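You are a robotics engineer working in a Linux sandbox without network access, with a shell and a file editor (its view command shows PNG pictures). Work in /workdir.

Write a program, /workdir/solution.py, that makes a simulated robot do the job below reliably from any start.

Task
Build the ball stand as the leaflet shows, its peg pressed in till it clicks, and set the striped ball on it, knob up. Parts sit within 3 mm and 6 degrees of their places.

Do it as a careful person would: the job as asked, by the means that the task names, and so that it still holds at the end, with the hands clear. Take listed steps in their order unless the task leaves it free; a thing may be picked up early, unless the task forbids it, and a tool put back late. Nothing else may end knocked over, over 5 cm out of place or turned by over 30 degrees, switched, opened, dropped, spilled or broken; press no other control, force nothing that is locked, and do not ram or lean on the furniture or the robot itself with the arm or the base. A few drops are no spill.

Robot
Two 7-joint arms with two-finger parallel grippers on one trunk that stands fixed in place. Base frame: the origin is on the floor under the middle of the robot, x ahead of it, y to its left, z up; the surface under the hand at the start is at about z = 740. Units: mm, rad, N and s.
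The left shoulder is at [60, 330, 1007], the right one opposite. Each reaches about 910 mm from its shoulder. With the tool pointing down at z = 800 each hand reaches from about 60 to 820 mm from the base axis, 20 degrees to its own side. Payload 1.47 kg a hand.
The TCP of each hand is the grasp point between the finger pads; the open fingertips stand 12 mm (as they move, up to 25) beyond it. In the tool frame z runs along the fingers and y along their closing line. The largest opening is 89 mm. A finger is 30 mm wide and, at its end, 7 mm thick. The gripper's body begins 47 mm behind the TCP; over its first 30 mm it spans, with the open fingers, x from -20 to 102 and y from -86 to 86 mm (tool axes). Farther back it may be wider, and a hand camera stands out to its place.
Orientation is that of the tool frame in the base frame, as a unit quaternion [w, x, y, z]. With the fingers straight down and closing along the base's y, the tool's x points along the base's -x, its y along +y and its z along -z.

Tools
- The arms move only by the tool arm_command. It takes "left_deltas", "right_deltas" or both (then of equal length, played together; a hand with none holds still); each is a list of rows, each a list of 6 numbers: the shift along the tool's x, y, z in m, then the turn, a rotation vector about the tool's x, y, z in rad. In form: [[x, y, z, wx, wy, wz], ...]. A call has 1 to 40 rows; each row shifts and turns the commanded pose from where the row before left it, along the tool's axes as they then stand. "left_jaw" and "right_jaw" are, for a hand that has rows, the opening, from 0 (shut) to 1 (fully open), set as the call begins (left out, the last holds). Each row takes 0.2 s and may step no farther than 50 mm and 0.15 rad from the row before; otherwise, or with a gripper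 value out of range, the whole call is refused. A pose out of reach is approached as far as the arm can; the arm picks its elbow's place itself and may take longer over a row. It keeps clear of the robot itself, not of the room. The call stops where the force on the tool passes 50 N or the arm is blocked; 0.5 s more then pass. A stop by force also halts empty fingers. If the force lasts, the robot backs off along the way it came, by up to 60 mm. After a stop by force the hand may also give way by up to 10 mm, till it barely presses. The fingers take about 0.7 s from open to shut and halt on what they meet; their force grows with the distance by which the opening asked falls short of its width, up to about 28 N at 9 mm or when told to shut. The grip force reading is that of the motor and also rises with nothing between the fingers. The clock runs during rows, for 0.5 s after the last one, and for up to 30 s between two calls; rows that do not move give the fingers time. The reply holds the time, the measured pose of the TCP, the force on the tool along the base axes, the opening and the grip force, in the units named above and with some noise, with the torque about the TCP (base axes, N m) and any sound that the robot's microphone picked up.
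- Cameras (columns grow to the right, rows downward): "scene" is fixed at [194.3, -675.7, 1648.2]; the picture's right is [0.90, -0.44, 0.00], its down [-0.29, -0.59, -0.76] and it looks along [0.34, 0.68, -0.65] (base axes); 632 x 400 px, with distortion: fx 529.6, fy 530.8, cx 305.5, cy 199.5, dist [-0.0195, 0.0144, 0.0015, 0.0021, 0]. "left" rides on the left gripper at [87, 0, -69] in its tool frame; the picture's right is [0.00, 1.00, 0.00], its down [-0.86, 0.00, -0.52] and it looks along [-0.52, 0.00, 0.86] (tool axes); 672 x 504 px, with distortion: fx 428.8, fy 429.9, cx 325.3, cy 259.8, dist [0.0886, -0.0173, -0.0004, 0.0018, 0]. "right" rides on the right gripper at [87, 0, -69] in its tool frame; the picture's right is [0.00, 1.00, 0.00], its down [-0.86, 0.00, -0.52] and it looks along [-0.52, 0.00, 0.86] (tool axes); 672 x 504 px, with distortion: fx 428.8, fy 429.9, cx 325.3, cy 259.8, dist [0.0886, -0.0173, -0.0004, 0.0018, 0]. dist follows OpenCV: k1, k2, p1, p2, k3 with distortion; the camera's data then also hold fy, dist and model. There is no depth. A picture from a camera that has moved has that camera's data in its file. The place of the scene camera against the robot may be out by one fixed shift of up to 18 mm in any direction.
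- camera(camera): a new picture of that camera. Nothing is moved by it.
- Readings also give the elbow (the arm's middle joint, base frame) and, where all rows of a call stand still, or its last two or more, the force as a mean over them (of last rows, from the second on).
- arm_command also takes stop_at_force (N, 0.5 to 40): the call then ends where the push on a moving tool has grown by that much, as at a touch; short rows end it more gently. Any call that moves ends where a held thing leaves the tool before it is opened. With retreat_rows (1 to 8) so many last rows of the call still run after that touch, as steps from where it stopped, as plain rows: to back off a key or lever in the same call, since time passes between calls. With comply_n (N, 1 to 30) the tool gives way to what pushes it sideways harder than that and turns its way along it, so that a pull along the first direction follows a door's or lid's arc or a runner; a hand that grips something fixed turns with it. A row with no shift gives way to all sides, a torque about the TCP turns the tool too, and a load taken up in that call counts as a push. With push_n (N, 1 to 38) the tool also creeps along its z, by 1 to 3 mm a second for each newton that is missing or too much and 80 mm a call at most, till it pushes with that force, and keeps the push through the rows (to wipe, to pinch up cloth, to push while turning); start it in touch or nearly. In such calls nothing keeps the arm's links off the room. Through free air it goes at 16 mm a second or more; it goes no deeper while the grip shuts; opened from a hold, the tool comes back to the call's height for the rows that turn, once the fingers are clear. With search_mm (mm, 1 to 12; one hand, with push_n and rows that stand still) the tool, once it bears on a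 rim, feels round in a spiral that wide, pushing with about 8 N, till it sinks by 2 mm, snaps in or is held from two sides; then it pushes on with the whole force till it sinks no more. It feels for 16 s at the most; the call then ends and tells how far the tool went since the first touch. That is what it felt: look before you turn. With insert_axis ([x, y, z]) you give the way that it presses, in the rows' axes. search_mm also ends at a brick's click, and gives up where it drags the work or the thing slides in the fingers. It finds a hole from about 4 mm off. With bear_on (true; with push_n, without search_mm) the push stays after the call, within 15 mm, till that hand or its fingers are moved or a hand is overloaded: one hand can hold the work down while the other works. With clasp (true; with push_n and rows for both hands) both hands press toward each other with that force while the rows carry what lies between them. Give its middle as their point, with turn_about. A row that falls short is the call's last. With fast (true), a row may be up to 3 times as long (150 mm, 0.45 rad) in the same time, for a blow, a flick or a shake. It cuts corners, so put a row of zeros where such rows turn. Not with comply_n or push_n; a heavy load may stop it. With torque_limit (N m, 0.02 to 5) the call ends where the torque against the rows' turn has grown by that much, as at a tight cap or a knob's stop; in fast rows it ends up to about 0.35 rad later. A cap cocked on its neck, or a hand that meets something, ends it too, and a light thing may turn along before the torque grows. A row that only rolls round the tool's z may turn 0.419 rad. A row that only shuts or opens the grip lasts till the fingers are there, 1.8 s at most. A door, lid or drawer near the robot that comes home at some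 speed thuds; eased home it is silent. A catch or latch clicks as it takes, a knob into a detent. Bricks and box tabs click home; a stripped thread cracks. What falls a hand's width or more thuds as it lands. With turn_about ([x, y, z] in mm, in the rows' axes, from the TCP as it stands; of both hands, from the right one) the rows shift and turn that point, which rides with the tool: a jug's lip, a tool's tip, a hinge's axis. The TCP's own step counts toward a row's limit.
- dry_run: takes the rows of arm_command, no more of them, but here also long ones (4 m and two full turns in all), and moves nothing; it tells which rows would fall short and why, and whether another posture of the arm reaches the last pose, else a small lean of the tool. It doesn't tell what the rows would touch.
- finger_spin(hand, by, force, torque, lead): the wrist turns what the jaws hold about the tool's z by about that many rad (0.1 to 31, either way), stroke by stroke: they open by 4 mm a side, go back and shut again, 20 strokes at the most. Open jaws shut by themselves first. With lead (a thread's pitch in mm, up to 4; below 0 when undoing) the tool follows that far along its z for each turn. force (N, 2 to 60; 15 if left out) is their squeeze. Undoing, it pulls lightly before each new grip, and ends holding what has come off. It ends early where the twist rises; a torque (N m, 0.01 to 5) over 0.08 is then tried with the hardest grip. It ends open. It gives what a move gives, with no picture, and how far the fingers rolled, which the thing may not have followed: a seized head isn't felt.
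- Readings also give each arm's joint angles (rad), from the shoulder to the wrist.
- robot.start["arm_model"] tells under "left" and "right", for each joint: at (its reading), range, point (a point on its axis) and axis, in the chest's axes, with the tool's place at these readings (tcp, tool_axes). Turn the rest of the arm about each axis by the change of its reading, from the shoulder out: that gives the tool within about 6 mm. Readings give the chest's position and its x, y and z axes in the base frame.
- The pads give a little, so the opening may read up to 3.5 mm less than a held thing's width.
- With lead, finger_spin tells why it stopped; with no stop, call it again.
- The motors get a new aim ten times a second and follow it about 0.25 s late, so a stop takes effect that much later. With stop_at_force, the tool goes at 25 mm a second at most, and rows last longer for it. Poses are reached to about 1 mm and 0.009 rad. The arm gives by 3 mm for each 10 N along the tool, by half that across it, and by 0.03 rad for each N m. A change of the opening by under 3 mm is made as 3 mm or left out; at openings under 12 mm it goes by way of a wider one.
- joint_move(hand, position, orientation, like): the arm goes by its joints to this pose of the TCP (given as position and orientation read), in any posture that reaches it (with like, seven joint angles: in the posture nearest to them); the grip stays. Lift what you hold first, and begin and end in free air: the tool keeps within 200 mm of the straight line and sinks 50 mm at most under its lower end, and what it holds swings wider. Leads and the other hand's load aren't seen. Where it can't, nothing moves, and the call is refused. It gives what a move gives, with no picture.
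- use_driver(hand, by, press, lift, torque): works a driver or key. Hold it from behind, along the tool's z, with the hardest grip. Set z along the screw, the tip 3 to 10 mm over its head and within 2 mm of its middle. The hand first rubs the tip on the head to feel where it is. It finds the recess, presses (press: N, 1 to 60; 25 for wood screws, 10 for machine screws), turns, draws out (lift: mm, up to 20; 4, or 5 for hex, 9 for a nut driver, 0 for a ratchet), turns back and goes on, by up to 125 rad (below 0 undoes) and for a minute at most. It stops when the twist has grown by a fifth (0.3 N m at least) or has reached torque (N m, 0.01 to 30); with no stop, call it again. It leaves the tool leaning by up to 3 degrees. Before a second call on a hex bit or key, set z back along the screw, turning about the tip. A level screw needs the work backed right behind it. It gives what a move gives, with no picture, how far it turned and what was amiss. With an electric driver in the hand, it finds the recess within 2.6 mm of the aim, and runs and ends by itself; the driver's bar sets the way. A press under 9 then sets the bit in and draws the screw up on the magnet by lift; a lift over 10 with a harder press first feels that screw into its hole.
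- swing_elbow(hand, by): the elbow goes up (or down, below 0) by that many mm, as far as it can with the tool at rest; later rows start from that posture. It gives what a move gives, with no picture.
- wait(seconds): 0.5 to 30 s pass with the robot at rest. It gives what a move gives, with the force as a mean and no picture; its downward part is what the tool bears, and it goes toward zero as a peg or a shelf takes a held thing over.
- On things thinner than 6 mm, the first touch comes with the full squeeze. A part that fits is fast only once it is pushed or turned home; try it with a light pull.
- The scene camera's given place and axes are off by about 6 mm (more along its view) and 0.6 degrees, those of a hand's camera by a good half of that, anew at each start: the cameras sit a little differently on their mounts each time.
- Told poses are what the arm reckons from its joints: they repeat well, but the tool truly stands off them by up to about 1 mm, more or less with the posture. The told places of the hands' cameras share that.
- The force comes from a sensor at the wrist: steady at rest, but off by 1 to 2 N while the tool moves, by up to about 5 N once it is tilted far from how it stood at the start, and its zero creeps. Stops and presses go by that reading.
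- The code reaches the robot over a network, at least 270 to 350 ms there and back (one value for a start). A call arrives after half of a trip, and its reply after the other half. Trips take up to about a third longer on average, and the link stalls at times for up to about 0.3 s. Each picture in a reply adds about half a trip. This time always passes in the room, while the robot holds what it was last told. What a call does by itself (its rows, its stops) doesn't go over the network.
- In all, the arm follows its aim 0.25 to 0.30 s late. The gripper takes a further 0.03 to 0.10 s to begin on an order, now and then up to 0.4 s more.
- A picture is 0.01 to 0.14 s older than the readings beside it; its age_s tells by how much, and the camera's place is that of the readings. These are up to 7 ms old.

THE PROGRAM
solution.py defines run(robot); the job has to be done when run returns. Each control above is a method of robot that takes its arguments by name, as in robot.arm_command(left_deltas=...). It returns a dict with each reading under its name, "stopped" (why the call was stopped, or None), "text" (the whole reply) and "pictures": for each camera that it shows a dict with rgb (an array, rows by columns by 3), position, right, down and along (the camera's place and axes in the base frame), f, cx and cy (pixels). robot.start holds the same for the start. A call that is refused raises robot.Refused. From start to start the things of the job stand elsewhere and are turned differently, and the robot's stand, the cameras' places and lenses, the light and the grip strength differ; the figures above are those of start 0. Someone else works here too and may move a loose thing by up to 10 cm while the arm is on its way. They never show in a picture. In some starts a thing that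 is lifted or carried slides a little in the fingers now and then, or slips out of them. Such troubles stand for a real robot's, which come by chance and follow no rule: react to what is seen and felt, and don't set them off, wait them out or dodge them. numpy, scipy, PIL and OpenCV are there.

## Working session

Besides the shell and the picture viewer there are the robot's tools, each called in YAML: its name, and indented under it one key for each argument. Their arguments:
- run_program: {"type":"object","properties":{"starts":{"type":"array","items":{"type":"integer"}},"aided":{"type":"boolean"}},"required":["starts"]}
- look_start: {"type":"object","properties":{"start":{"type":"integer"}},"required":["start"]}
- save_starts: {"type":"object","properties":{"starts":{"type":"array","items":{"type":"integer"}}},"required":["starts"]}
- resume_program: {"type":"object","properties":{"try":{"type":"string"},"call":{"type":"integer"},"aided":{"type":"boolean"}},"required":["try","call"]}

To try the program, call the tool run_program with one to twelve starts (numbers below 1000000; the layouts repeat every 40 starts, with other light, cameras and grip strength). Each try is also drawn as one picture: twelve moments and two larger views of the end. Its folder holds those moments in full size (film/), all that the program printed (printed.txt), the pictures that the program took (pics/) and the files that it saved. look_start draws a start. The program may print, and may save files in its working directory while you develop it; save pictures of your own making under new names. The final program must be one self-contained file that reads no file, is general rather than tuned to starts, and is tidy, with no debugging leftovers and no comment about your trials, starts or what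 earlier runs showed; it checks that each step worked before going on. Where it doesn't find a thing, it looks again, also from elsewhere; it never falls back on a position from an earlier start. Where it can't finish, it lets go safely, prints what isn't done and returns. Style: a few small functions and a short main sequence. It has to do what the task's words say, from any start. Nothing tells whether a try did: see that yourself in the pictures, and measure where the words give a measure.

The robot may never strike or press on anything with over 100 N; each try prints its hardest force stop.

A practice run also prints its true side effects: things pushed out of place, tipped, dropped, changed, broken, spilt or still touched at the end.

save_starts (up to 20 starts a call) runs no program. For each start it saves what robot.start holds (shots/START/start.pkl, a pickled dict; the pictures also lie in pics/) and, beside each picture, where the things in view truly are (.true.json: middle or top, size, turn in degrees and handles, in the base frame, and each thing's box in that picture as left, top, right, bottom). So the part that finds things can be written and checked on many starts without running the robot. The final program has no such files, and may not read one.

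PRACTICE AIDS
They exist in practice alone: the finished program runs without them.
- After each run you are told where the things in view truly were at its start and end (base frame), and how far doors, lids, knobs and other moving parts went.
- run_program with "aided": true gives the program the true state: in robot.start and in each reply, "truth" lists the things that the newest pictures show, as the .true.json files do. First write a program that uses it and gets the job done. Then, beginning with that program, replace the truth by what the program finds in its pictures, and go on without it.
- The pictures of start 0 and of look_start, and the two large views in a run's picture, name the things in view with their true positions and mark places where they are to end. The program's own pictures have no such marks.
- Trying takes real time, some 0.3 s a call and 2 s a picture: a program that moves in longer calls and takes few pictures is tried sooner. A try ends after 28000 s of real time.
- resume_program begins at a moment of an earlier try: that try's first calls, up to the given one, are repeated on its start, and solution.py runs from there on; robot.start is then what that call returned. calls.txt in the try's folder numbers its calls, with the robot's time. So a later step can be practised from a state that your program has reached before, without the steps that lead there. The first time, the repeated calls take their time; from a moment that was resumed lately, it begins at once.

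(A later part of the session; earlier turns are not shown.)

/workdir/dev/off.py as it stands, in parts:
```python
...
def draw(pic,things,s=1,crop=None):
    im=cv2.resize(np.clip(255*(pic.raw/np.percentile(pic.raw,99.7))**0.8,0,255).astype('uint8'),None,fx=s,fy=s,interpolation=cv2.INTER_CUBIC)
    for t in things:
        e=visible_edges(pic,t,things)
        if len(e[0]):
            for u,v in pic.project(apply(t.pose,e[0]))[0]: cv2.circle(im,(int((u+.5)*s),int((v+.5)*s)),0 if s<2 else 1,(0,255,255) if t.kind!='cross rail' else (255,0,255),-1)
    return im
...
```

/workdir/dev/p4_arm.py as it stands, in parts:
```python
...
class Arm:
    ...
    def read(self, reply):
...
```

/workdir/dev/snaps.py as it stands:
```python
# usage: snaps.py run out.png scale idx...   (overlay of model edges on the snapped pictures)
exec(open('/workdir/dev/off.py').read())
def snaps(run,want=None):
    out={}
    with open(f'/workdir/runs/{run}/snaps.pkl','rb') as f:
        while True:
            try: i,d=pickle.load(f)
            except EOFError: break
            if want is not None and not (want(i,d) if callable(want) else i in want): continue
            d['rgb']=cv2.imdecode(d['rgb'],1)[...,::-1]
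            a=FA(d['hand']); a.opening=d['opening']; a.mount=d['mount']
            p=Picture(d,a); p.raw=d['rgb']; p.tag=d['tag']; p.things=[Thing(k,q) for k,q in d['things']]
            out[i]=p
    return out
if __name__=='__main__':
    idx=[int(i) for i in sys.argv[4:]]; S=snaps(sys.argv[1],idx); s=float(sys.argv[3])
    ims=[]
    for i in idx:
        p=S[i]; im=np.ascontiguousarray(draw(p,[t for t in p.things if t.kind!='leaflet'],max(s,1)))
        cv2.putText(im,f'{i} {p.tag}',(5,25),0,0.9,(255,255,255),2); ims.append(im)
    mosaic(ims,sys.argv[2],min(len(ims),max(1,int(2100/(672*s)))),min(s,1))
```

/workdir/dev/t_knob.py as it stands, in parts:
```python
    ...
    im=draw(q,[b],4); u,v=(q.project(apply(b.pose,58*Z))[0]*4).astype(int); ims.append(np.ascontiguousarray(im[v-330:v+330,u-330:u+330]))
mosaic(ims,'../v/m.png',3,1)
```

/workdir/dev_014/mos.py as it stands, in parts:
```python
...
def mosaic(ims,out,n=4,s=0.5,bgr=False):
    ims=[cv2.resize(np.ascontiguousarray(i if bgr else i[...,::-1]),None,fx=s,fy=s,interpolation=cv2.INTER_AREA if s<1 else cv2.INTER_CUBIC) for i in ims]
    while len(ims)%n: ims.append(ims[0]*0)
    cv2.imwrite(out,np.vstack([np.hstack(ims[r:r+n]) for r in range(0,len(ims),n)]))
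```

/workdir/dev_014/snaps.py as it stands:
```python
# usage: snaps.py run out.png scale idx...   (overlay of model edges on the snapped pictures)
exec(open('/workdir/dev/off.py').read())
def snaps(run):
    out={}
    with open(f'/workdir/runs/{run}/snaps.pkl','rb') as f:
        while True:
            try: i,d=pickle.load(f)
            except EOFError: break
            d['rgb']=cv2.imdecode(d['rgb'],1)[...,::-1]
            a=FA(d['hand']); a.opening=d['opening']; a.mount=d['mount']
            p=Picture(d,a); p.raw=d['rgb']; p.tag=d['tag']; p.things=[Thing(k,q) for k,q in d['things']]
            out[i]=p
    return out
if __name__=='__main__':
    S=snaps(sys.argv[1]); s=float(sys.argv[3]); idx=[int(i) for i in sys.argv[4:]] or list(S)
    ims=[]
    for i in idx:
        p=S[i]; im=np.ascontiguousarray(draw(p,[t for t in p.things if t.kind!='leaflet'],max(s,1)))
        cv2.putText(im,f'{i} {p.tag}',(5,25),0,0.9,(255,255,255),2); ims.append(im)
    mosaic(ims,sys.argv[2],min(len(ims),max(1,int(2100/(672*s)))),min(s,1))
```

```bash
cd /workdir; L=runs/027_start253/log.txt; grep -n -E "MOVE|TROUBLE|RESULT|LOST|PRESS" $L | cut -c1-170; n=$(grep -n "ball has slid" $L | head -1 | cut -d: -f1); sed -n "$((n-48)),$((n+130))p" $L | grep -v -E "picture|open 88" | cut -c1-175
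```

```text
101: 620 MOVE lower rail right final cost 1.2 [690.  25. 740.] tilt 0 lean 10 -> [410. -10. 740.] tilt 0 lean 10
118: 667 LOST lower rail time_s: 152.9
141: 670 TROUBLE the lower rail slipped out of the fingers
226: 898 MOVE lower rail left final cost 0.0 [534.   5. 740.] tilt 0 lean 0 -> [410. -10. 740.] tilt 0 lean 0
243: 945 LOST lower rail time_s: 297.8
266: 949 TROUBLE the lower rail slipped out of the fingers
351:1087 MOVE lower rail left final cost 0.0 [489.  -1. 740.] tilt 0 lean 0 -> [410. -10. 740.] tilt 0 lean 0
386:1140 RESULT lower rail [ 0.61  0.37  0.   -0.    0.    0.27] | vs truth [0.2 1.7 0. ] yaw 0.3 tilt 0.0/0.0
388:1149 MOVE cross rail left final cost 1.6 [434. 240. 740.] tilt 0 lean 0 -> [410.  -9. 740.] tilt 0 lean 0
428:1197 RESULT cross rail [-0.14  1.36  0.   -0.   -0.   -0.15] | vs truth [-0.2  1.2  0. ] yaw -0.0 tilt 0.0/0.0
430:1204 MOVE peg right final cost 20.7 [500. 125. 748.] tilt 90 lean 50 -> [409. -10. 754.] tilt 0 lean 40
470:1257 RESULT peg [ 0.96  0.55 -0.   -0.    0.   -0.04] | vs truth [ 0.5 -0.4  1.1] yaw 1.9 tilt 0.0/1.0
478:1283 PRESS -0.37
483:1302 MOVE post left final cost 1.6 [703. 162. 740.] tilt 0 lean 0 -> [448.  29. 740.] tilt 0 lean 0
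523:1359 RESULT post [-0.01  0.01  0.   -0.   -0.   -0.02] | vs truth [0.4 1.  0. ] yaw -0.3 tilt 0.0/0.0
525:1364 MOVE post left final cost 0.0 [603. 140. 740.] tilt 0 lean 0 -> [372. -48. 740.] tilt 0 lean 0
566:1425 RESULT post [-1.26  0.99 -0.    0.   -0.   -0.33] | vs truth [0.5 1.1 0. ] yaw -0.8 tilt 0.0/0.0
568:1431 MOVE post left final cost 0.0 [558. 161. 740.] tilt 0 lean 0 -> [371.  29. 740.] tilt 0 lean 0
609:1483 RESULT post [-1.42  0.69 -0.    0.    0.    0.14] | vs truth [-0.1  0.9  0. ] yaw 0.6 tilt 0.0/0.0
611:1488 MOVE post left final cost 0.0 [613. 264. 740.] tilt 0 lean 0 -> [447. -50. 740.] tilt 0 lean 0
651:1542 RESULT post [-1.08  0.39 -0.    0.   -0.   -0.05] | vs truth [ 0.4  0.9 -0. ] yaw -0.7 tilt 0.0/0.0
653:1551 MOVE top ring right final cost 8.7 [ 835. -220.  740.] tilt 0 lean 20 -> [409. -12. 814.] tilt 0 lean 20
691:1610 RESULT top ring [-0.39 -0.43 -0.   -0.   -0.    0.35] | vs truth [-0.4  1.1  0. ] yaw -0.5 tilt 0.0/0.0
707:1668 TROUBLE no grasp brings the ball to its place as things lie
770:1788 MOVE ball right stop cost 14.7 [ 832. -401.  788.] tilt 125 lean 15 -> [409. -13. 856.] tilt 60 lean 50
810:1844 TROUBLE the ball has slid in the fingers
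875:1957 MOVE ball right final cost 21.7 [ 835. -402.  788.] tilt 121 lean 61 -> [409. -14. 856.] tilt 0 lean 60
912:2017 RESULT ball [-1.08  0.6  -0.01  1.66 -2.05 10.11] | vs truth [ 0.3 -0.3 -0.2] yaw -34.9 tilt 2.6/2.0
914:2021 MOVE ball left final cost 0.0 [409. -15. 856.] tilt 3 lean 3 -> [411. -16. 856.] tilt 0 lean 0
952:2074 RESULT ball [ 0.53  0.03 -0.01  0.41 -1.01 -0.96] | vs truth [ 0.   2.7 -0.2] yaw -35.6 tilt 1.1/1.0
1128:2978 TROUBLE not found: lower rail, cross rail, post, post, post
1276:3716 TROUBLE not found: lower rail, cross rail, post, post, post
1440:4480 TROUBLE not found: lower rail, cross rail, post
1595:5033 TROUBLE not found: lower rail, cross rail, post
1750:5599 TROUBLE not found: lower rail, cross rail, post
1905:6237 TROUBLE not found: lower rail, cross rail, post
1775 THING block [ 524.75 -155.18  740.01] yaw -0.0 tilt 0.0  | vs truth [-0.2 -0.2  0. ] yaw -0.0 tilt 0.0/0.0
1775 THING cork ring [ 574.86 -315.6   740.03] yaw -0.1 tilt 0.0  | vs truth [-0.1 -0.6  0. ] yaw -0.1 tilt 0.0/0.0
1775 THING post [447.56  24.77 740.  ] yaw 44.3 tilt 0.0  | vs truth [-0.4 -0.2 -0. ] yaw 0.3 tilt 0.0/0.0
1775 THING post [370.28 -50.68 740.01] yaw 44.3 tilt 0.0  | vs truth [-0.7  0.3  0. ] yaw -0.7 tilt 0.0/0.0
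1775 THING post [371.77  25.39 740.03] yaw 134.5 tilt 0.0  | vs truth [-0.2  0.4  0. ] yaw 0.5 tilt 0.0/0.0
1775 THING post [447.46 -51.65 739.98] yaw 134.5 tilt 0.0  | vs truth [ 0.5  0.3 -0. ] yaw 0.5 tilt 0.0/0.0
1775 THING peg [409.61 -13.13 745.  ] yaw 134.5 tilt 0.0  | vs truth [ 0.6 -0.1  0.1] yaw 1.5 tilt 0.0/0.0
1775 THING lower rail [408.92 -12.96 740.  ] yaw 44.3 tilt 0.0  | vs truth [-0.1  0.   0. ] yaw 0.3 tilt 0.0/0.0
1788 MOVE ball right stop cost 14.7 [ 832. -401.  788.] tilt 125 lean 15 -> [409. -13. 856.] tilt 60 lean 50
1793   call r 961.6 [ 758.2 -445.3  848.6] err [-0.7 -0.5 -0.4 -0.1 -0.2  0.1] F [-0.1, 0.0, 0.8] open 33.5 0.1   
1795 track ['ball'] 0.62 [ 0.07 -1.38  0.32 -0.96  0.72 -0.  ] | vs truth [ 0.1 -2.   0.6] yaw 17.2 tilt 123.9/124.0
1796   call r 964.7 [ 765.5 -441.3  815.1] err [-0.  -0.7 -0.2  0.4 -0.3 -0.2] F [0.0, 0.0, 0.3] open 33.5 0.0 8  
1798 track ['ball'] 0.6 [ 0.07  0.43  0.3   0.29  0.51 -0.  ] | vs truth [-0.3 -1.9  0.6] yaw 17.2 tilt 123.4/124.0
1800   call r 968.0 [ 773.1 -435.7  777.4] err [-0.4 -0.5  0.3 -0.1 -0.4  0.2] F [-0.1, 0.0, 0.3] open 33.5 0.2 8  
1801   call r 969.3 [ 774.1 -434.6  772.3] err [-0.5 -0.1 -0.4 -0.1 -0.4  0.2] F [0.0, -0.1, 0.3] open 33.5 0.1 8  
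1803 track ['ball'] 0.39 [ 0.11 -0.43 -0.08 -0.31 -0.64 -0.  ] | vs truth [-0.1 -2.1  0.6] yaw 17.2 tilt 124.1/124.0
1805   call r 972.0 [ 773.9 -434.8  772.7] err [-0.4 -0.2 -0.4 -0.2 -0.1  0.3] F [0.0, -0.1, 0.6] open 17.7 26.7   
1807 track ['ball'] 0.33 [-0.51 -0.18 -0.76  0.37  0.02  0.  ] | vs truth [ 0.8 -0.8  0.6] yaw 17.3 tilt 124.0/124.0
1807 track ['ball'] 0.33 [-0.    0.01 -0.    0.    0.    0.  ] | vs truth [ 0.8 -0.8  0.6] yaw 17.3 tilt 124.0/124.0
1807 hold [-0.24 -0.59  1.56  0.13 -0.62 -0.35]
1809   call r 974.0 [ 773.9 -435.   802.3] err [ 0.5 -0.4  0.3 -0.1  0.1  0. ] F [0.0, -0.3, -0.4] open 17.7 26.9   
1820   call r 982.4 [450.5   9.2 950.9] err [ 7.8  0.7 -1.7 -0.2  1.1  0.2] F [0.6, 0.1, 10.0] open 17.7 26.5   
1821 adopt ball 0.24 0.23 2.65 [ 2.02 -0.09 -0.45 -0.   -0.69  0.  ]
1821 adopt ball 0.24 0.17 2.49 [-1.74  0.07 -0.21 -0.   -0.57 -0.  ]
1821 adopt ball 0.24 0.15 5.91 [-5.89 -0.04  0.09  0.    0.01  0.  ]
1821 adopt ball 0.24 0.33 14.65 [ 8.65  0.13 -0.72 -0.   -7.13  0.05]
1822 adopt ball 0.24 0.32 16.31 [ 9.06  0.01 -1.14 -0.   -8.58  0.05]
1822 adopt ball 0.24 0.23 13.18 [ 5.79  0.03 -1.15  0.01 -8.72  0.05]
1822 adopt ball 0.24 0.18 12.76 [-7.22 -0.01  1.49  0.    6.43 -0.05]
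1822 adopt ball 0.24 0.19 19.71 [-13.05   0.11   2.41  -0.     7.7   -0.05]
1822 adopt ball 0.24 0.2 18.77 [-13.26  -0.03   1.57   0.     6.48  -0.05]
1822 adopt ball 0.24 0.3 32.12 [ 18.94   0.01  -0.12   0.   -15.79   0.1 ]
1822 adopt ball 0.24 0.32 31.51 [ 17.65   0.05  -0.36  -0.   -16.6    0.1 ]
1822 adopt ball 0.24 0.26 31.05 [ 16.51   0.16  -0.38   0.01 -17.42   0.1 ]
1822 adopt ball 0.24 0.22 32.72 [-18.84   0.15   5.5   -0.    15.69  -0.1 ]
1822 adopt ball 0.24 0.21 30.87 [-18.71  -0.06   4.4    0.    13.97  -0.1 ]
1822 adopt ball 0.24 0.21 38.98 [-25.09   0.1    5.89   0.    15.86  -0.1 ]
1822 track ['ball'] 0.24 [ 0.    0.29 -0.    0.02 -0.    0.  ] | vs truth [-14.5 -11.3  21.6] yaw -40.9 tilt 59.0/25.0
1822 held 0.24 | vs truth [-14.5 -11.3  21.6] yaw -40.9 tilt 59.0/25.0
1836   call r 991.8 [ 770.2 -438.   811.2] err [ 5.5 -1.7  6.   0.4  1.  -0.1] F [-0.2, 0.1, -0.1] open 17.2 26.9   
1841   call r 994.9 [ 770.5 -438.6  769.5] err [-0.6 -0.6 -3.2  0.1 -0.4 -0.2] F [-0.1, 0.1, 0.1] open 17.2 26.8 4 stopped in row 3 (right hand): touch 
1842   call r 997.2 [ 770.5 -438.8  769.5] err [ 0.1 -0.2 -0.   0.3 -0.5 -0. ] F [-0.1, 0.1, 0.3] open 34.1 0.0   
1844   call r 998.8 [ 755.1 -448.2  847.6] err [ 1.   0.3 -0.2  0.1 -0.4 -0.2] F [-0.3, 0.0, 0.3] open 34.1 0.1   
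1844 TROUBLE the ball has slid in the fingers
1939 on stand ball [np.float64(0.1562714583716344)]
1947 adopt top ring 0.89 0.9 0.34 [-0.06 -0.14 -0.01  0.23 -0.06  0.01]
1947 still top ring 0.89 | vs truth [-0.1  0.5  0. ] yaw 0.2 tilt 0.0/0.0
1948 adopt block 0.92 0.93 0.73 [ 0.17 -0.16  0.22 -0.51 -0.57  0.05]
1948 still block 0.92 | vs truth [-0.4 -0.1  0. ] yaw -0.1 tilt 0.0/0.0
1949 adopt cork ring 0.88 0.89 0.63 [-0.08  0.14  0.5  -0.04  0.17 -0.  ]
1949 still cork ring 0.88 | vs truth [-0.2 -0.6  0. ] yaw -0.1 tilt 0.0/0.0
1953 find sphere try_out 27 0.72 [ 839.54 -411.19  774.42]
1957 still ball 0.79 | vs truth [ 0.9 -0.6  0.2] yaw -21.8 tilt 121.1/121.0
1957 THING leaflet [798.04 211.07 740.  ] yaw -1.1 tilt 27.0  | vs truth [-28.1   0.7  -0.9] yaw -0.1 tilt 27.0/0.0
1957 THING top ring [408.9  -13.55 814.01] yaw 44.2 tilt 0.0  | vs truth [-0.1  0.5  0. ] yaw 0.2 tilt 0.0/0.0
1957 THING cross rail [409.22 -13.61 740.01] yaw 134.3 tilt 0.0  | vs truth [0.2 0.4 0. ] yaw 0.3 tilt 0.0/0.0
1957 THING block [ 524.65 -155.13  740.01] yaw -0.1 tilt 0.0  | vs truth [-0.4 -0.1  0. ] yaw -0.1 tilt 0.0/0.0
1957 THING cork ring [ 574.8  -315.55  740.03] yaw -0.1 tilt 0.0  | vs truth [-0.2 -0.6  0. ] yaw -0.1 tilt 0.0/0.0
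1957 THING post [447.3   24.16 740.  ] yaw 44.1 tilt 0.0  | vs truth [-0.7  0.1  0. ] yaw 0.1 tilt 0.0/0.0
1957 THING post [369.75 -51.02 740.01] yaw 44.1 tilt 0.0  | vs truth [-0.2 -0.   0. ] yaw 0.1 tilt 0.0/0.0
1957 THING post [371.51  25.05 740.04] yaw 134.3 tilt 0.0  | vs truth [-0.5  0.   0. ] yaw 0.3 tilt 0.0/0.0
1957 THING post [446.92 -52.26 739.97] yaw 134.3 tilt 0.0  | vs truth [-0.1 -0.3 -0. ] yaw 0.3 tilt 0.0/1.0
1957 THING peg [409.22 -13.61 745.01] yaw 134.3 tilt 0.0  | vs truth [0.2 0.4 0.1] yaw 1.3 tilt 0.0/0.0
1957 THING lower rail [408.53 -13.43 740.01] yaw 44.1 tilt 0.0  | vs truth [-0.5  0.6  0. ] yaw 0.1 tilt 0.0/0.0
1957 THING ball [ 835.22 -402.05  788.44] yaw -18.8 tilt 121.1 new | vs truth [ 0.9 -0.6  0.2] yaw -21.8 tilt 121.1/121.0
1957 MOVE ball right final cost 21.7 [ 835. -402.  788.] tilt 121 lean 61 -> [409. -14. 856.] tilt 0 lean 60
1975   call r 1114.7 [ 710.6 -474.3  806. ] err [ 0.3  2.3  0.4 -0.3  0.4  0.1] F [-0.2, -0.4, 0.2] open 33.3 0.1   
1976 track ['ball'] 0.71 [-0.46 -0.27  0.78  0.19 -0.05 -0.  ] | vs truth [-0.2 -0.4  0.1] yaw 26.7 tilt 121.0/121.0
1979   call r 1117.8 [ 736.4 -459.   789.4] err [ 0.6  2.1  0.5 -0.1  0.3  0.1] F [-0.3, -0.1, 0.1] open 33.3 0.0 8  
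1980 track ['ball'] 0.67 [ 0.14 -0.28  0.49 -0.12 -1.94 -0.  ] | vs truth [-0.8 -0.5  0.1] yaw 26.8 tilt 119.1/121.0
1982   call r 1121.1 [ 764.1 -442.3  773.2] err [ 0.5  1.2 -0.4 -0.4  0.4 -0.1] F [-0.2, -0.1, -0.1] open 33.3 0.1 8  
1983   call r 1122.5 [ 768.6 -439.6  769.2] err [-0.3  1.1  0.1 -0.4  0.4 -0.1] F [-0.3, -0.2, -0.2] open 33.3 0.2 8  
1984 track ['ball'] 0.5 [-0.28 -0.25  0.11 -0.16  1.01  0.  ] | vs truth [-1.  -0.4  0.1] yaw 26.8 tilt 120.1/121.0
1987   call r 1125.4 [ 769.  -439.5  769.6] err [-0.   0.6  0.1 -0.4  0.4 -0.1] F [-0.4, 0.0, 0.0] open 17.2 27.4   
1988 track ['ball'] 0.6 [ 0.05 -1.32  0.01 -1.03 -0.21 -0.  ] | vs truth [-0.9  0.4  0.1] yaw 25.3 tilt 119.9/121.0
1988 track ['ball'] 0.59 [-0. -0. -0.  0.  0. -0.] | vs truth [-0.9  0.4  0.1] yaw 25.3 tilt 119.9/121.0
1988 hold [-0.86  0.02  0.36  0.51  0.38 -0.89]
1990   call r 1127.4 [ 768.9 -439.4  800.2] err [ 0.7 -0.1 -0.2 -0.6  0.1 -0.2] F [-0.2, -0.2, -0.4] open 17.2 26.7   
1999   call r 1134.0 [426.  -25.4 961.1] err [ 3.  -3.8  2.4  0.6  0.5 -0.2] F [-0.1, -0.2, -0.4] open 16.9 27.0   
2001 adopt ball 0.1 0.56 7.04 [ 4.98  1.44 -1.94  0.25 -1.8   0.  ]
2001 adopt ball 0.55 0.69 1.76 [ 0.49  0.09 -1.02 -0.    0.66 -0.  ]
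2001 track ['ball'] 0.7 [-0.    0.03 -0.   -0.07  0.   -0.  ] | vs truth [ 0.2  0.7 -0.1] yaw -44.4 tilt 0.6/3.0
2001 held 0.69 | vs truth [ 0.2  0.7 -0.1] yaw -44.4 tilt 0.6/3.0
2004   call r 1136.6 [428.4 -30.7 943.4] err [ 0.4 -0.3 -0.7  0.  -0.2  0.1] F [-0.1, -0.3, -0.3] open 16.9 27.0 15  
2006 adopt ball 0.67 0.67 0.33 [-0.02  0.   -0.04 -0.02 -0.23 -0.  ]
2006 track ['ball'] 0.67 [-0.   -0.   -0.   -0.07  0.   -0.  ] | vs truth [-0.3  0.9 -0.6] yaw -44.9 tilt 0.2/2.0
2006 held 0.67 | vs truth [-0.3  0.9 -0.6] yaw -44.9 tilt 0.2/2.0
2008   call r 1138.7 [428.1 -30.2 939.3] err [ 0.2 -0.4 -0.3 -0.1 -0.2 -0. ] F [-0.1, -0.1, -0.2] open 16.9 27.2 15  
2010   call r 1140.0 [428.  -30.4 935.9] err [ 0.2 -0.2 -0.4 -0.2 -0.3  0. ] F [-0.2, 0.0, -0.3] open 16.9 26.2 15  
2012   call r 1141.6 [427.8 -30.4 933.6] err [-8.2  0.1 -5.2 -0.2 -0.3  0. ] F [-0.1, 0.0, 0.4] open 16.9 26.7 4 stopped in row 4 (right hand): touch 
2012 SEAT ball 0 0.22 [-0.05 -0.04 -0.35 -0.16 -0.3   0.02]
2014   call r 1143.7 [427.8 -30.4 933.6] err [ 0.  -0.   0.  -0.2 -0.3  0. ] F [-0.1, -0.2, 0.0] open 33.5 0.0   
2016   call r 1145.2 [476.5 -78.9 974. ] err [ 0.   0.7  0.3 -0.   0.  -0. ] F [-0.1, -0.1, 0.0] open 33.5 0.2   
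2017 track ['lower rail', 'cross rail', 'peg', 'post', 'post', 'post', 'post', 'top ring', 'ball'] 0.51 [-0.3  -3.79  0.   -0.    0.01 10.11] | vs truth [ 2.  -2.4  0. ] yaw 1
2017 track ['ball'] 0.73 [ 2.68 -0.17 -0.01  1.47 -2.18 -0.  ] | vs truth [ 0.3 -0.3 -0.2] yaw -34.9 tilt 2.6/2.0
2017 RESULT ball [-1.08  0.6  -0.01  1.66 -2.05 10.11] | vs truth [ 0.3 -0.3 -0.2] yaw -34.9 tilt 2.6/2.0
2021 MOVE ball left final cost 0.0 [409. -15. 856.] tilt 3 lean 3 -> [411. -16. 856.] tilt 0 lean 0
2025   call l 1156.8 [ 416.   -15.3 1013.2] err [-0.1  0.7  0.4  0.1  0.1 -0.4] F [-1.4, 0.3, 0.0] open 33.5 0.0   
2026 track ['ball'] 0.81 [ 1.5  -0.92 -0.03 -0.3  -0.15  0.  ] | vs truth [-0.4  1.2 -0.2] yaw -34.9 tilt 2.6/2.0
2028   call l 1160.0 [413.2 -13.7 978.5] err [-0.9  0.3  0.2 -0.3  0.1  0.1] F [-0.9, -0.2, 0.2] open 33.5 0.1 8  
2029 track ['ball'] 0.78 [ 0.02 -0.01  0.    0.02  0.14 -0.  ] | vs truth [-0.5  1.2 -0.2] yaw -34.9 tilt 2.5/2.0
2032   call l 1163.2 [411.5 -13.4 939.4] err [-0.6  0.3  0.2 -0.3 -0.   0.1] F [-0.8, -0.5, 0.4] open 33.5 0.2 8  
2033   call l 1164.5 [411.7 -13.6 933.9] err [-0.1  0.2 -0.3 -0.3 -0.   0.1] F [-0.8, -0.1, 0.2] open 33.5 0.0 8  
2034 track ['ball'] 0.67 [-0.17 -0.42  0.02 -0.01  0.42 -0.  ] | vs truth [-0.2  1.5 -0.2] yaw -34.9 tilt 2.1/2.0
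2038   call l 1167.3 [411.8 -13.3 934.2] err [-0.1  0.2 -0.4 -0.3 -0.   0.1] F [-0.7, -0.1, 0.2] open 17.9 27.0   
2039 track ['ball'] 0.65 [ 0.06 -0.48  0.01 -0.42  0.28 -0.  ] | vs truth [-0.4  2.4 -0.2] yaw -35.0 tilt 1.8/2.0
2039 track ['ball'] 0.65 [ 0.   -0.    0.    0.06 -0.    0.  ] | vs truth [-0.4  2.4 -0.2] yaw -35.0 tilt 1.8/2.0
2039 hold [-0.69  0.    0.36  0.35  0.75 -0.  ]
2042   call l 1169.3 [412.  -12.7 963.8] err [-0.2 -0.6  0.3 -0.  -0.   0. ] F [-1.0, 0.2, -0.3] open 17.9 26.7   
2049   call l 1173.8 [412.2 -18.1 969.2] err [ 0.4 -1.6 -0.1  0.  -0.1 -0.3] F [-1.1, 0.2, -0.4] open 17.9 26.9   
2051 adopt ball 0.64 0.69 1.18 [-0.16  0.07  0.8   0.03 -0.43 -0.  ]
2051 track ['ball'] 0.65 [-0.    0.02  0.01 -0.38  0.   -0.  ] | vs truth [ 0.9  2.4 -0.5] yaw -34.8 tilt 0.4/1.0
2051 held 0.64 | vs truth [ 0.9  2.4 -0.5] yaw -34.8 tilt 0.4/1.0
2052 track ['lower rail', 'cross rail', 'peg', 'post', 'post', 'post', 'post', 'top ring'] 0.57 [ 1.05  3.99 -0.   -0.    0.    3.88] | vs truth [-0.7  0.8  0. ] yaw 14.1 tilt
2057   call l 1178.0 [409.8 -14.9 943.9] err [ 0.4 -1.2  0.2  0.   0.  -0.2] F [-0.9, 0.0, -0.4] open 17.9 27.1 15  
2058 adopt ball 0.64 0.68 0.87 [-0.11  0.03  0.56  0.1  -0.35 -0.  ]
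2059 track ['ball'] 0.63 [-0.    0.03  0.    0.05  0.    0.  ] | vs truth [ 0.8  2.7 -0.4] yaw -34.9 tilt 0.1/1.0
```

```bash
cd /workdir; L=runs/027_start267/log.txt; grep -n -E "MOVE|TROUBLE|RESULT|LOST|PRESS" $L | cut -c1-170;  n=$(grep -n -E "call.*(50 N|passed|limit)" $L | head -1 | cut -d: -f1); echo $n; sed -n "$((n-14)),$((n+10))p" $L | grep -v -E "picture|adopt" | cut -c1-330
```

```text
101: 621 MOVE lower rail left final cost 1.4 [694. 115. 740.] tilt 0 lean 10 -> [380.  60. 740.] tilt 0 lean 10
136: 694 RESULT lower rail [ 0.66 -1.21 -0.   -0.   -0.   -0.28] | vs truth [-0.7 -0.4 -0. ] yaw -0.3 tilt 0.0/0.0
138: 716 MOVE cross rail right final cost 1.6 [511. -88. 740.] tilt 0 lean 0 -> [381.  60. 740.] tilt 0 lean 0
178: 781 RESULT cross rail [ 0.46  1.27 -0.   -0.   -0.    0.06] | vs truth [ 0.7 -0.2 -0. ] yaw -0.3 tilt 0.0/0.0
180: 837 MOVE peg left stop cost 4.2 [671.  12. 748.] tilt 90 lean 0 -> [500. -43. 748.] tilt 90 lean 0
243: 896 TROUBLE the peg is not where it should be
327:1028 MOVE peg right final cost 15.7 [506. -43. 748.] tilt 90 lean 50 -> [383.  61. 754.] tilt 0 lean 40
367:1092 RESULT peg [-0.7   0.45 -0.    0.    0.    0.32] | vs truth [ 0.3 -0.7  0.1] yaw 36.0 tilt 0.0/2.0
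374:1113 PRESS 0.14
379:1127 MOVE post left final cost 0.0 [617. 235. 740.] tilt 0 lean 0 -> [422.  98. 740.] tilt 0 lean 0
419:1180 RESULT post [ 0.19 -0.35  0.    0.    0.   -0.03] | vs truth [ 0.2 -0.1 -0. ] yaw 0.0 tilt 0.0/0.0
421:1186 MOVE post left final cost 0.1 [680. 193. 740.] tilt 0 lean 0 -> [345.  23. 740.] tilt 0 lean 0
461:1244 RESULT post [-0.37  0.1  -0.   -0.   -0.    0.34] | vs truth [-0.6 -0.2 -0. ] yaw -0.0 tilt 0.0/0.0
463:1250 MOVE post left final cost 0.0 [570. 214. 740.] tilt 0 lean 0 -> [421.  22. 740.] tilt 0 lean 0
503:1300 RESULT post [-0.51 -0.01 -0.   -0.    0.   -0.07] | vs truth [ 0.4 -0.6 -0. ] yaw -0.0 tilt 0.0/0.0
505:1305 MOVE post left final cost 0.0 [539.  75. 740.] tilt 0 lean 0 -> [345.  98. 740.] tilt 0 lean 0
545:1356 RESULT post [ 0.48  0.14 -0.   -0.   -0.   -0.01] | vs truth [-0.2  0.2 -0. ] yaw 0.1 tilt 0.0/0.0
547:1362 MOVE ball right stop cost 7.3 [ 789. -117.  788.] tilt 28 lean 23 -> [ 676. -315.  796.] tilt 0 lean 30
583:1409 RESULT ball [ 0.15 -0.33 -0.01  0.55 -0.64 -0.  ] | vs truth [ 1.3 -0.6 -0.4] yaw 41.0 tilt 0.8/1.0
585:1420 MOVE top ring right final cost 6.7 [ 788. -115.  740.] tilt 0 lean 10 -> [383.  60. 814.] tilt 0 lean 10
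623:1476 RESULT top ring [ 0.07 -0.8  -0.01  0.    0.    0.35] | vs truth [-0.2  0.2 -0. ] yaw 0.4 tilt 0.0/0.0
625:1482 MOVE ball right final cost 0.0 [ 676. -315.  796.] tilt 1 lean 1 -> [384.  61. 856.] tilt 0 lean 0
663:1532 RESULT ball [-0.09 -0.12 -0.    0.12 -0.18  0.09] | vs truth [-0.6  0.7 -0.3] yaw -18.5 tilt 0.2/0.0
373
1083   call r 419.4 [367.5  76.  805.9] err [-0.2 -0.3 -0.4 -0.3  0.1 -0.1] F [1.0, 2.2, 0.7] open 15.6 27.2 15  
1087   call r 422.4 [367.5  77.1 793.1] err [ -7.8   0.5 -10.7  -0.    0.   -0.1] F [1.2, 2.6, 1.3] open 15.6 28.1 10 stopped in row 10 (right hand): touch 
1087 SEAT peg 0 0.09 [ 0.61  0.43 -0.62 -0.03  0.   -0.06]
1089   call r 424.6 [368.5  76.4 793.2] err [-1.   0.2  0.7 -0.   0.  -0.1] F [1.4, 2.4, 0.9] open 32.4 0.1   
1090   call r 426.2 [332.3 111.6 855.1] err [-0.8 -0.6  0.1 -0.2  0.1 -0.1] F [1.3, 2.4, 0.4] open 32.4 0.1   
1092 track ['lower rail', 'cross rail', 'peg'] 0.85 [ 0.45  0.7  -0.    0.   -0.    0.32] | vs truth [ 0.6 -0.3 -0. ] yaw -0.2 tilt 0.0/0.0
1092 track ['peg'] 0.59 [-0.  0. -0. -0. -0.  0.] | vs truth [ 0.3 -0.7  0.1] yaw 36.0 tilt 0.0/2.0
1092 RESULT peg [-0.7   0.45 -0.    0.    0.    0.32] | vs truth [ 0.3 -0.7  0.1] yaw 36.0 tilt 0.0/2.0
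1097   call r 433.6 [ 433.2 -479.3 1029.4] err [ 3.2 -0.7  0.6 -0.   0.3 -0. ] F [-0.4, 0.0, 0.1] open 88.8 0.0   
1104   call l 441.5 [385.1  60.6 862.2] err [-0.3 -1.9  1.5 -0.4 -0.   0.1] F [-0.2, 0.4, 0.2] open 0.0 22.7   
1106 track ['lower rail', 'cross rail', 'peg'] 0.8 [-0.83  0.43 -0.    0.   -0.   -0.15] | vs truth [-0.3 -0.5 -0. ] yaw -0.3 tilt 0.0/0.0
1109   call l 445.0 [383.1  61.  822.5] err [-0.3 -0.7  1.2 -0.3 -0.2  0.1] F [-0.4, 0.1, 0.6] open 0.0 22.5 15  
1113   call l 448.5 [384.   60.2 803.8] err [ -0.1  -1.8 -27.3  -0.3  -0.2   0.1] F [-0.5, 0.8, 1.1] open 0.0 22.3 28 stopped in row 14 (left hand): the force on the tool passed its limit at 50 N (the readings are from after the stop) ['heard: snap', 'stops so far: 1, the hardest at 50 N']
1113 PRESS 0.14
1114   call l 450.0 [384.1  59.1 863.6] err [ 0.9 -0.6  0.2 -0.1 -0.1  0. ] F [0.1, 0.0, -0.2] open 0.0 22.9   ['stops so far: 1, the hardest at 50 N']
1116 track ['lower rail', 'cross rail', 'peg'] 0.73 [ 0.04 -0.7  -0.   -0.   -0.   -0.13] | vs truth [ 0.3 -1.  -0. ] yaw -0.4 tilt 0.0/0.0
1121   call l 455.9 [ 432.1  480.  1030.7] err [ 2.1  0.  -0.7  0.  -0.3  0. ] F [0.2, 0.7, -0.1] open 88.8 0.2   ['stops so far: 1, the hardest at 50 N']
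1127 MOVE post left final cost 0.0 [617. 235. 740.] tilt 0 lean 0 -> [422.  98. 740.] tilt 0 lean 0
1134   call l 465.6 [618.1 235.1 896.1] err [ 0.8 -0.1 -1.1  0.2  0.  -0.2] F [-0.1, 0.6, 0.0] open 33.6 0.1   ['stops so far: 1, the hardest at 50 N']
1135 track ['post'] 0.86 [ 0.23 -0.12  0.   -0.   -0.    0.14] | vs truth [-0.9  0.4  0. ] yaw -0.1 tilt 0.0/0.0
1137   call l 468.7 [617.  235.7 859.9] err [-0.2 -0.3  0.1 -0.1 -0.  -0.2] F [-0.1, 0.5, -0.2] open 33.6 0.0 8  ['stops so far: 1, the hardest at 50 N']
```

```bash
cd /workdir; grep -h -B2 "PRESS" runs/02[567]_*/log.txt | grep "call" | grep " 28 " | sed -E 's/.*err (\[[^]]*\]).*open [0-9. ]+ 28 (.{0,60}).*/\1 \2/' | awk '{print}' | sort | cut -c1-100 | awk '{k=$0; sub(/.*stopped in /,"",k); c[substr(k,1,7)]++} END{for(i in c) print i,c[i]}'; L=runs/027_start253/log.txt; sed -n '952,1128p' $L | grep -v -E "picture|call" | cut -c1-150 | head -70; cd dev; python - <<'EOF'
exec(open('snaps.py').read().split("if __name__")[0])
S=snaps('027_start253',lambda i,d:d['tag'] in('after','aim') and i>150)
print([(i,p.tag) for i,p in S.items()])
ims=[]
for i in list(S)[-6:]:
    p=S[i]; im=np.ascontiguousarray(draw(p,[t for t in p.things if t.kind!='leaflet'],1)); cv2.putText(im,f'{i} {p.tag}',(5,25),0,0.9,(255,255,255),2); ims.append(im)
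mosaic(ims,'../v/m.png',3,1)
EOF
```

```text
row 11  8
row 12  12
row 13  4
row 14  3
row 15  2
row 16  7
row 17  15
row 18  9
row 10  3
2074 RESULT ball [ 0.53  0.03 -0.01  0.41 -1.01 -0.96] | vs truth [ 0.   2.7 -0.2] yaw -35.6 tilt 1.1/1.0
2182 adopt top ring 0.76 0.76 0.73 [-0.05  0.05 -0.06 -0.22  0.52  0.01]
2182 still top ring 0.76 | vs truth [-0.3  0.1  0. ] yaw 10.1 tilt 0.0/0.0
2187 adopt cross rail 0.26 0.27 5.65 [-0.21 -0.53  5.3  -0.21  0.2  -0.85]
2187 still cross rail 0.26 | vs truth [-0.3  0.2  0. ] yaw 15.7 tilt 0.0/0.0
2189 adopt block 0.92 0.92 0.85 [ 0.18 -0.14  0.3  -0.52 -0.66  0.03]
2189 still block 0.92 | vs truth [-0.2 -0.2  0. ] yaw -0.1 tilt 0.0/0.0
2191 adopt cork ring 0.88 0.89 0.65 [-0.1   0.12  0.5  -0.03  0.19 -0.  ]
2191 still cork ring 0.88 | vs truth [-0.1 -0.6  0. ] yaw -0.1 tilt 0.0/0.0
2194 adopt post 0.23 0.3 12.86 [-6.33  4.38  2.97 11.32  3.83 -5.87]
2194 still post 0.23 | vs truth [-11.7   5.3   0. ] yaw 18.7 tilt 0.0/0.0
2196 adopt post 0.31 0.28 28.64 [ 21.94  14.15   8.83   6.68 -13.06  -5.86]
2196 still post 0.31 | vs truth [ 9.9 -0.1  0. ] yaw 28.6 tilt 0.0/0.0
2198 adopt post 0.39 0.39 33.89 [-11.53  13.25   9.19  32.34  -1.19  11.42]
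2198 still post 0.39 | vs truth [-5.2 -6.2  0. ] yaw 32.7 tilt 0.0/0.0
2200 adopt post 0.49 0.41 10.25 [0.34 5.23 7.67 5.86 0.34 2.94]
2200 still post 0.49 | vs truth [ 6.7 10.5 -0. ] yaw 27.0 tilt 0.0/0.0
2202 adopt peg 0.5 0.5 0.0 [ 0.  0.  0.  0. -0.  0.]
2202 still peg 0.5 | vs truth [-0.1  0.1  0.1] yaw 17.0 tilt 0.0/0.0
2207 adopt lower rail 0.21 0.2 1.22 [-0.01  0.14 -0.92 -0.38 -0.11 -0.11]
2207 still lower rail 0.21 | vs truth [-0.1  1.2  0. ] yaw 15.4 tilt 0.0/0.0
2211 still ball 0.78 | vs truth [-0.1  1.7  0.5] yaw -34.4 tilt 1.0/1.0
2237 find lower rail try_out 9 0.38 None
2249 find lower rail try_askew 9 0.38 None
2273 find cross rail try_out 9 0.38 None
2284 find cross rail try_askew 9 0.38 None
2308 find post try_out 54 0.46 [432.58  11.62 749.  ]
2349 find post try_askew 54 0.47 [430.31  13.42 750.92]
2372 find post try_out 48 0.38 None
2409 find post try_askew 48 0.46 [431.81 -40.69 751.68]
2433 find post try_out 48 0.38 None
2474 find post try_askew 48 0.39 [385.86  11.31 746.75]
2477 adopt post 0.41 0.27 18.43 [ 0.01  0.02 -0.07 -0.43 -0.14 89.85]
2479 adopt post 0.41 0.33 94.27 [ -1.     0.49  74.07 179.52  -0.65   1.46]
2481 adopt post 0.41 0.32 94.29 [  -0.84    0.41   74.06 -126.71  127.48   -1.32]
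2484 adopt post 0.47 0.35 18.55 [-0.06  0.   -0.11  0.21  0.5  90.12]
2486 adopt post 0.47 0.34 94.45 [  2.62   1.1   73.84 178.95   0.98  -3.93]
2488 adopt post 0.47 0.33 94.48 [   1.95    0.82   73.87  126.47 -125.44   -1.24]
2490 adopt post 0.52 0.47 18.26 [ 0.17  0.27 -0.37 -0.03 -0.39 89.91]
2492 adopt post 0.52 0.42 94.32 [  -0.01   -0.02   74.03 -180.01    0.     -0.01]
2493 adopt post 0.52 0.43 94.34 [  -0.07   -0.06   74.   -127.21  127.25   -0.01]
2497 adopt post 0.41 0.46 2.2 [ 0.11  0.7   0.27 -0.88 -0.63 -0.62]
2497 still post 0.41 
2499 adopt post 0.47 0.52 3.5 [ 0.04 -2.08  0.01  0.95 -0.2   0.28]
2500 still post 0.47 
2502 adopt post 0.52 0.53 12.88 [ -1.13  -3.26   1.08  -9.35  -2.78 -15.01]
2502 still post 0.52 
2502 THING leaflet [798.04 211.07 740.  ] yaw -1.1 tilt 27.0  | vs truth [-28.1   0.7  -0.9] yaw -0.1 tilt 27.0/0.0
2502 THING top ring [408.68 -13.89 814.01] yaw -35.9 tilt 0.0  | vs truth [-0.3  0.1  0. ] yaw 10.1 tilt 0.0/0.0
2502 THING block [ 524.79 -155.21  740.01] yaw -0.1 tilt 0.0  | vs truth [-0.2 -0.2  0. ] yaw -0.1 tilt 0.0/0.0
2502 THING cork ring [ 574.89 -315.58  740.04] yaw -0.1 tilt 0.0  | vs truth [-0.1 -0.6  0. ] yaw -0.1 tilt 0.0/0.0
2502 THING post [453.64 -41.45 739.98] yaw 161.0 tilt 0.0  | vs truth [ 6.7 10.5 -0. ] yaw 27.0 tilt 0.0/0.0
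2502 THING peg [408.9  -13.86 745.01] yaw 150.0 tilt 0.0  | vs truth [-0.1  0.1  0.1] yaw 17.0 tilt 0.0/0.0
2502 THING ball [408.59 -13.71 856.47] yaw 65.6 tilt 1.0  | vs truth [-0.1  1.7  0.5] yaw -34.4 tilt 1.0/1.0
2502 THING post [353.63  35.5  736.25] yaw 40.0 tilt 75.5 new 
2625 adopt top ring 0.75 0.75 0.66 [-0.02  0.02 -0.08 -0.19  0.45  0.05]
2625 still top ring 0.75 | vs truth [-0.4  0.1  0. ] yaw 10.0 tilt 0.0/0.0
2629 adopt block 0.93 0.93 0.57 [ 0.12 -0.11  0.21 -0.35 -0.41  0.  ]
2629 still block 0.93 | vs truth [-0.3 -0.2  0. ] yaw -0.1 tilt 0.0/0.0
2633 adopt cork ring 0.89 0.9 0.61 [-0.1   0.08  0.46  0.    0.22 -0.  ]
2633 still cork ring 0.89 | vs truth [-0.2 -0.4  0.1] yaw -0.1 tilt 0.0/0.0
2640 still ball 0.8 | vs truth [0.2 1.1 0.5] yaw -10.0 tilt 0.9/1.0
2644 adopt post 0.37 0.35 4.78 [-0.56 -1.31  0.02 -3.69  0.47  7.04]
2644 still post 0.37 
2673 find lower rail try_out 9 0.38 None
2687 find lower rail try_askew 9 0.38 None
2717 find cross rail try_out 9 0.38 None
2731 find cross rail try_askew 9 0.38 None
2761 find post try_out 54 0.42 [429.67 -35.38 749.  ]
2804 find post try_askew 54 0.42 [429.67 -35.38 749.  ]
[(176, 'aim'), (177, 'aim'), (178, 'after'), (183, 'aim'), (184, 'aim'), (185, 'after')]
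```

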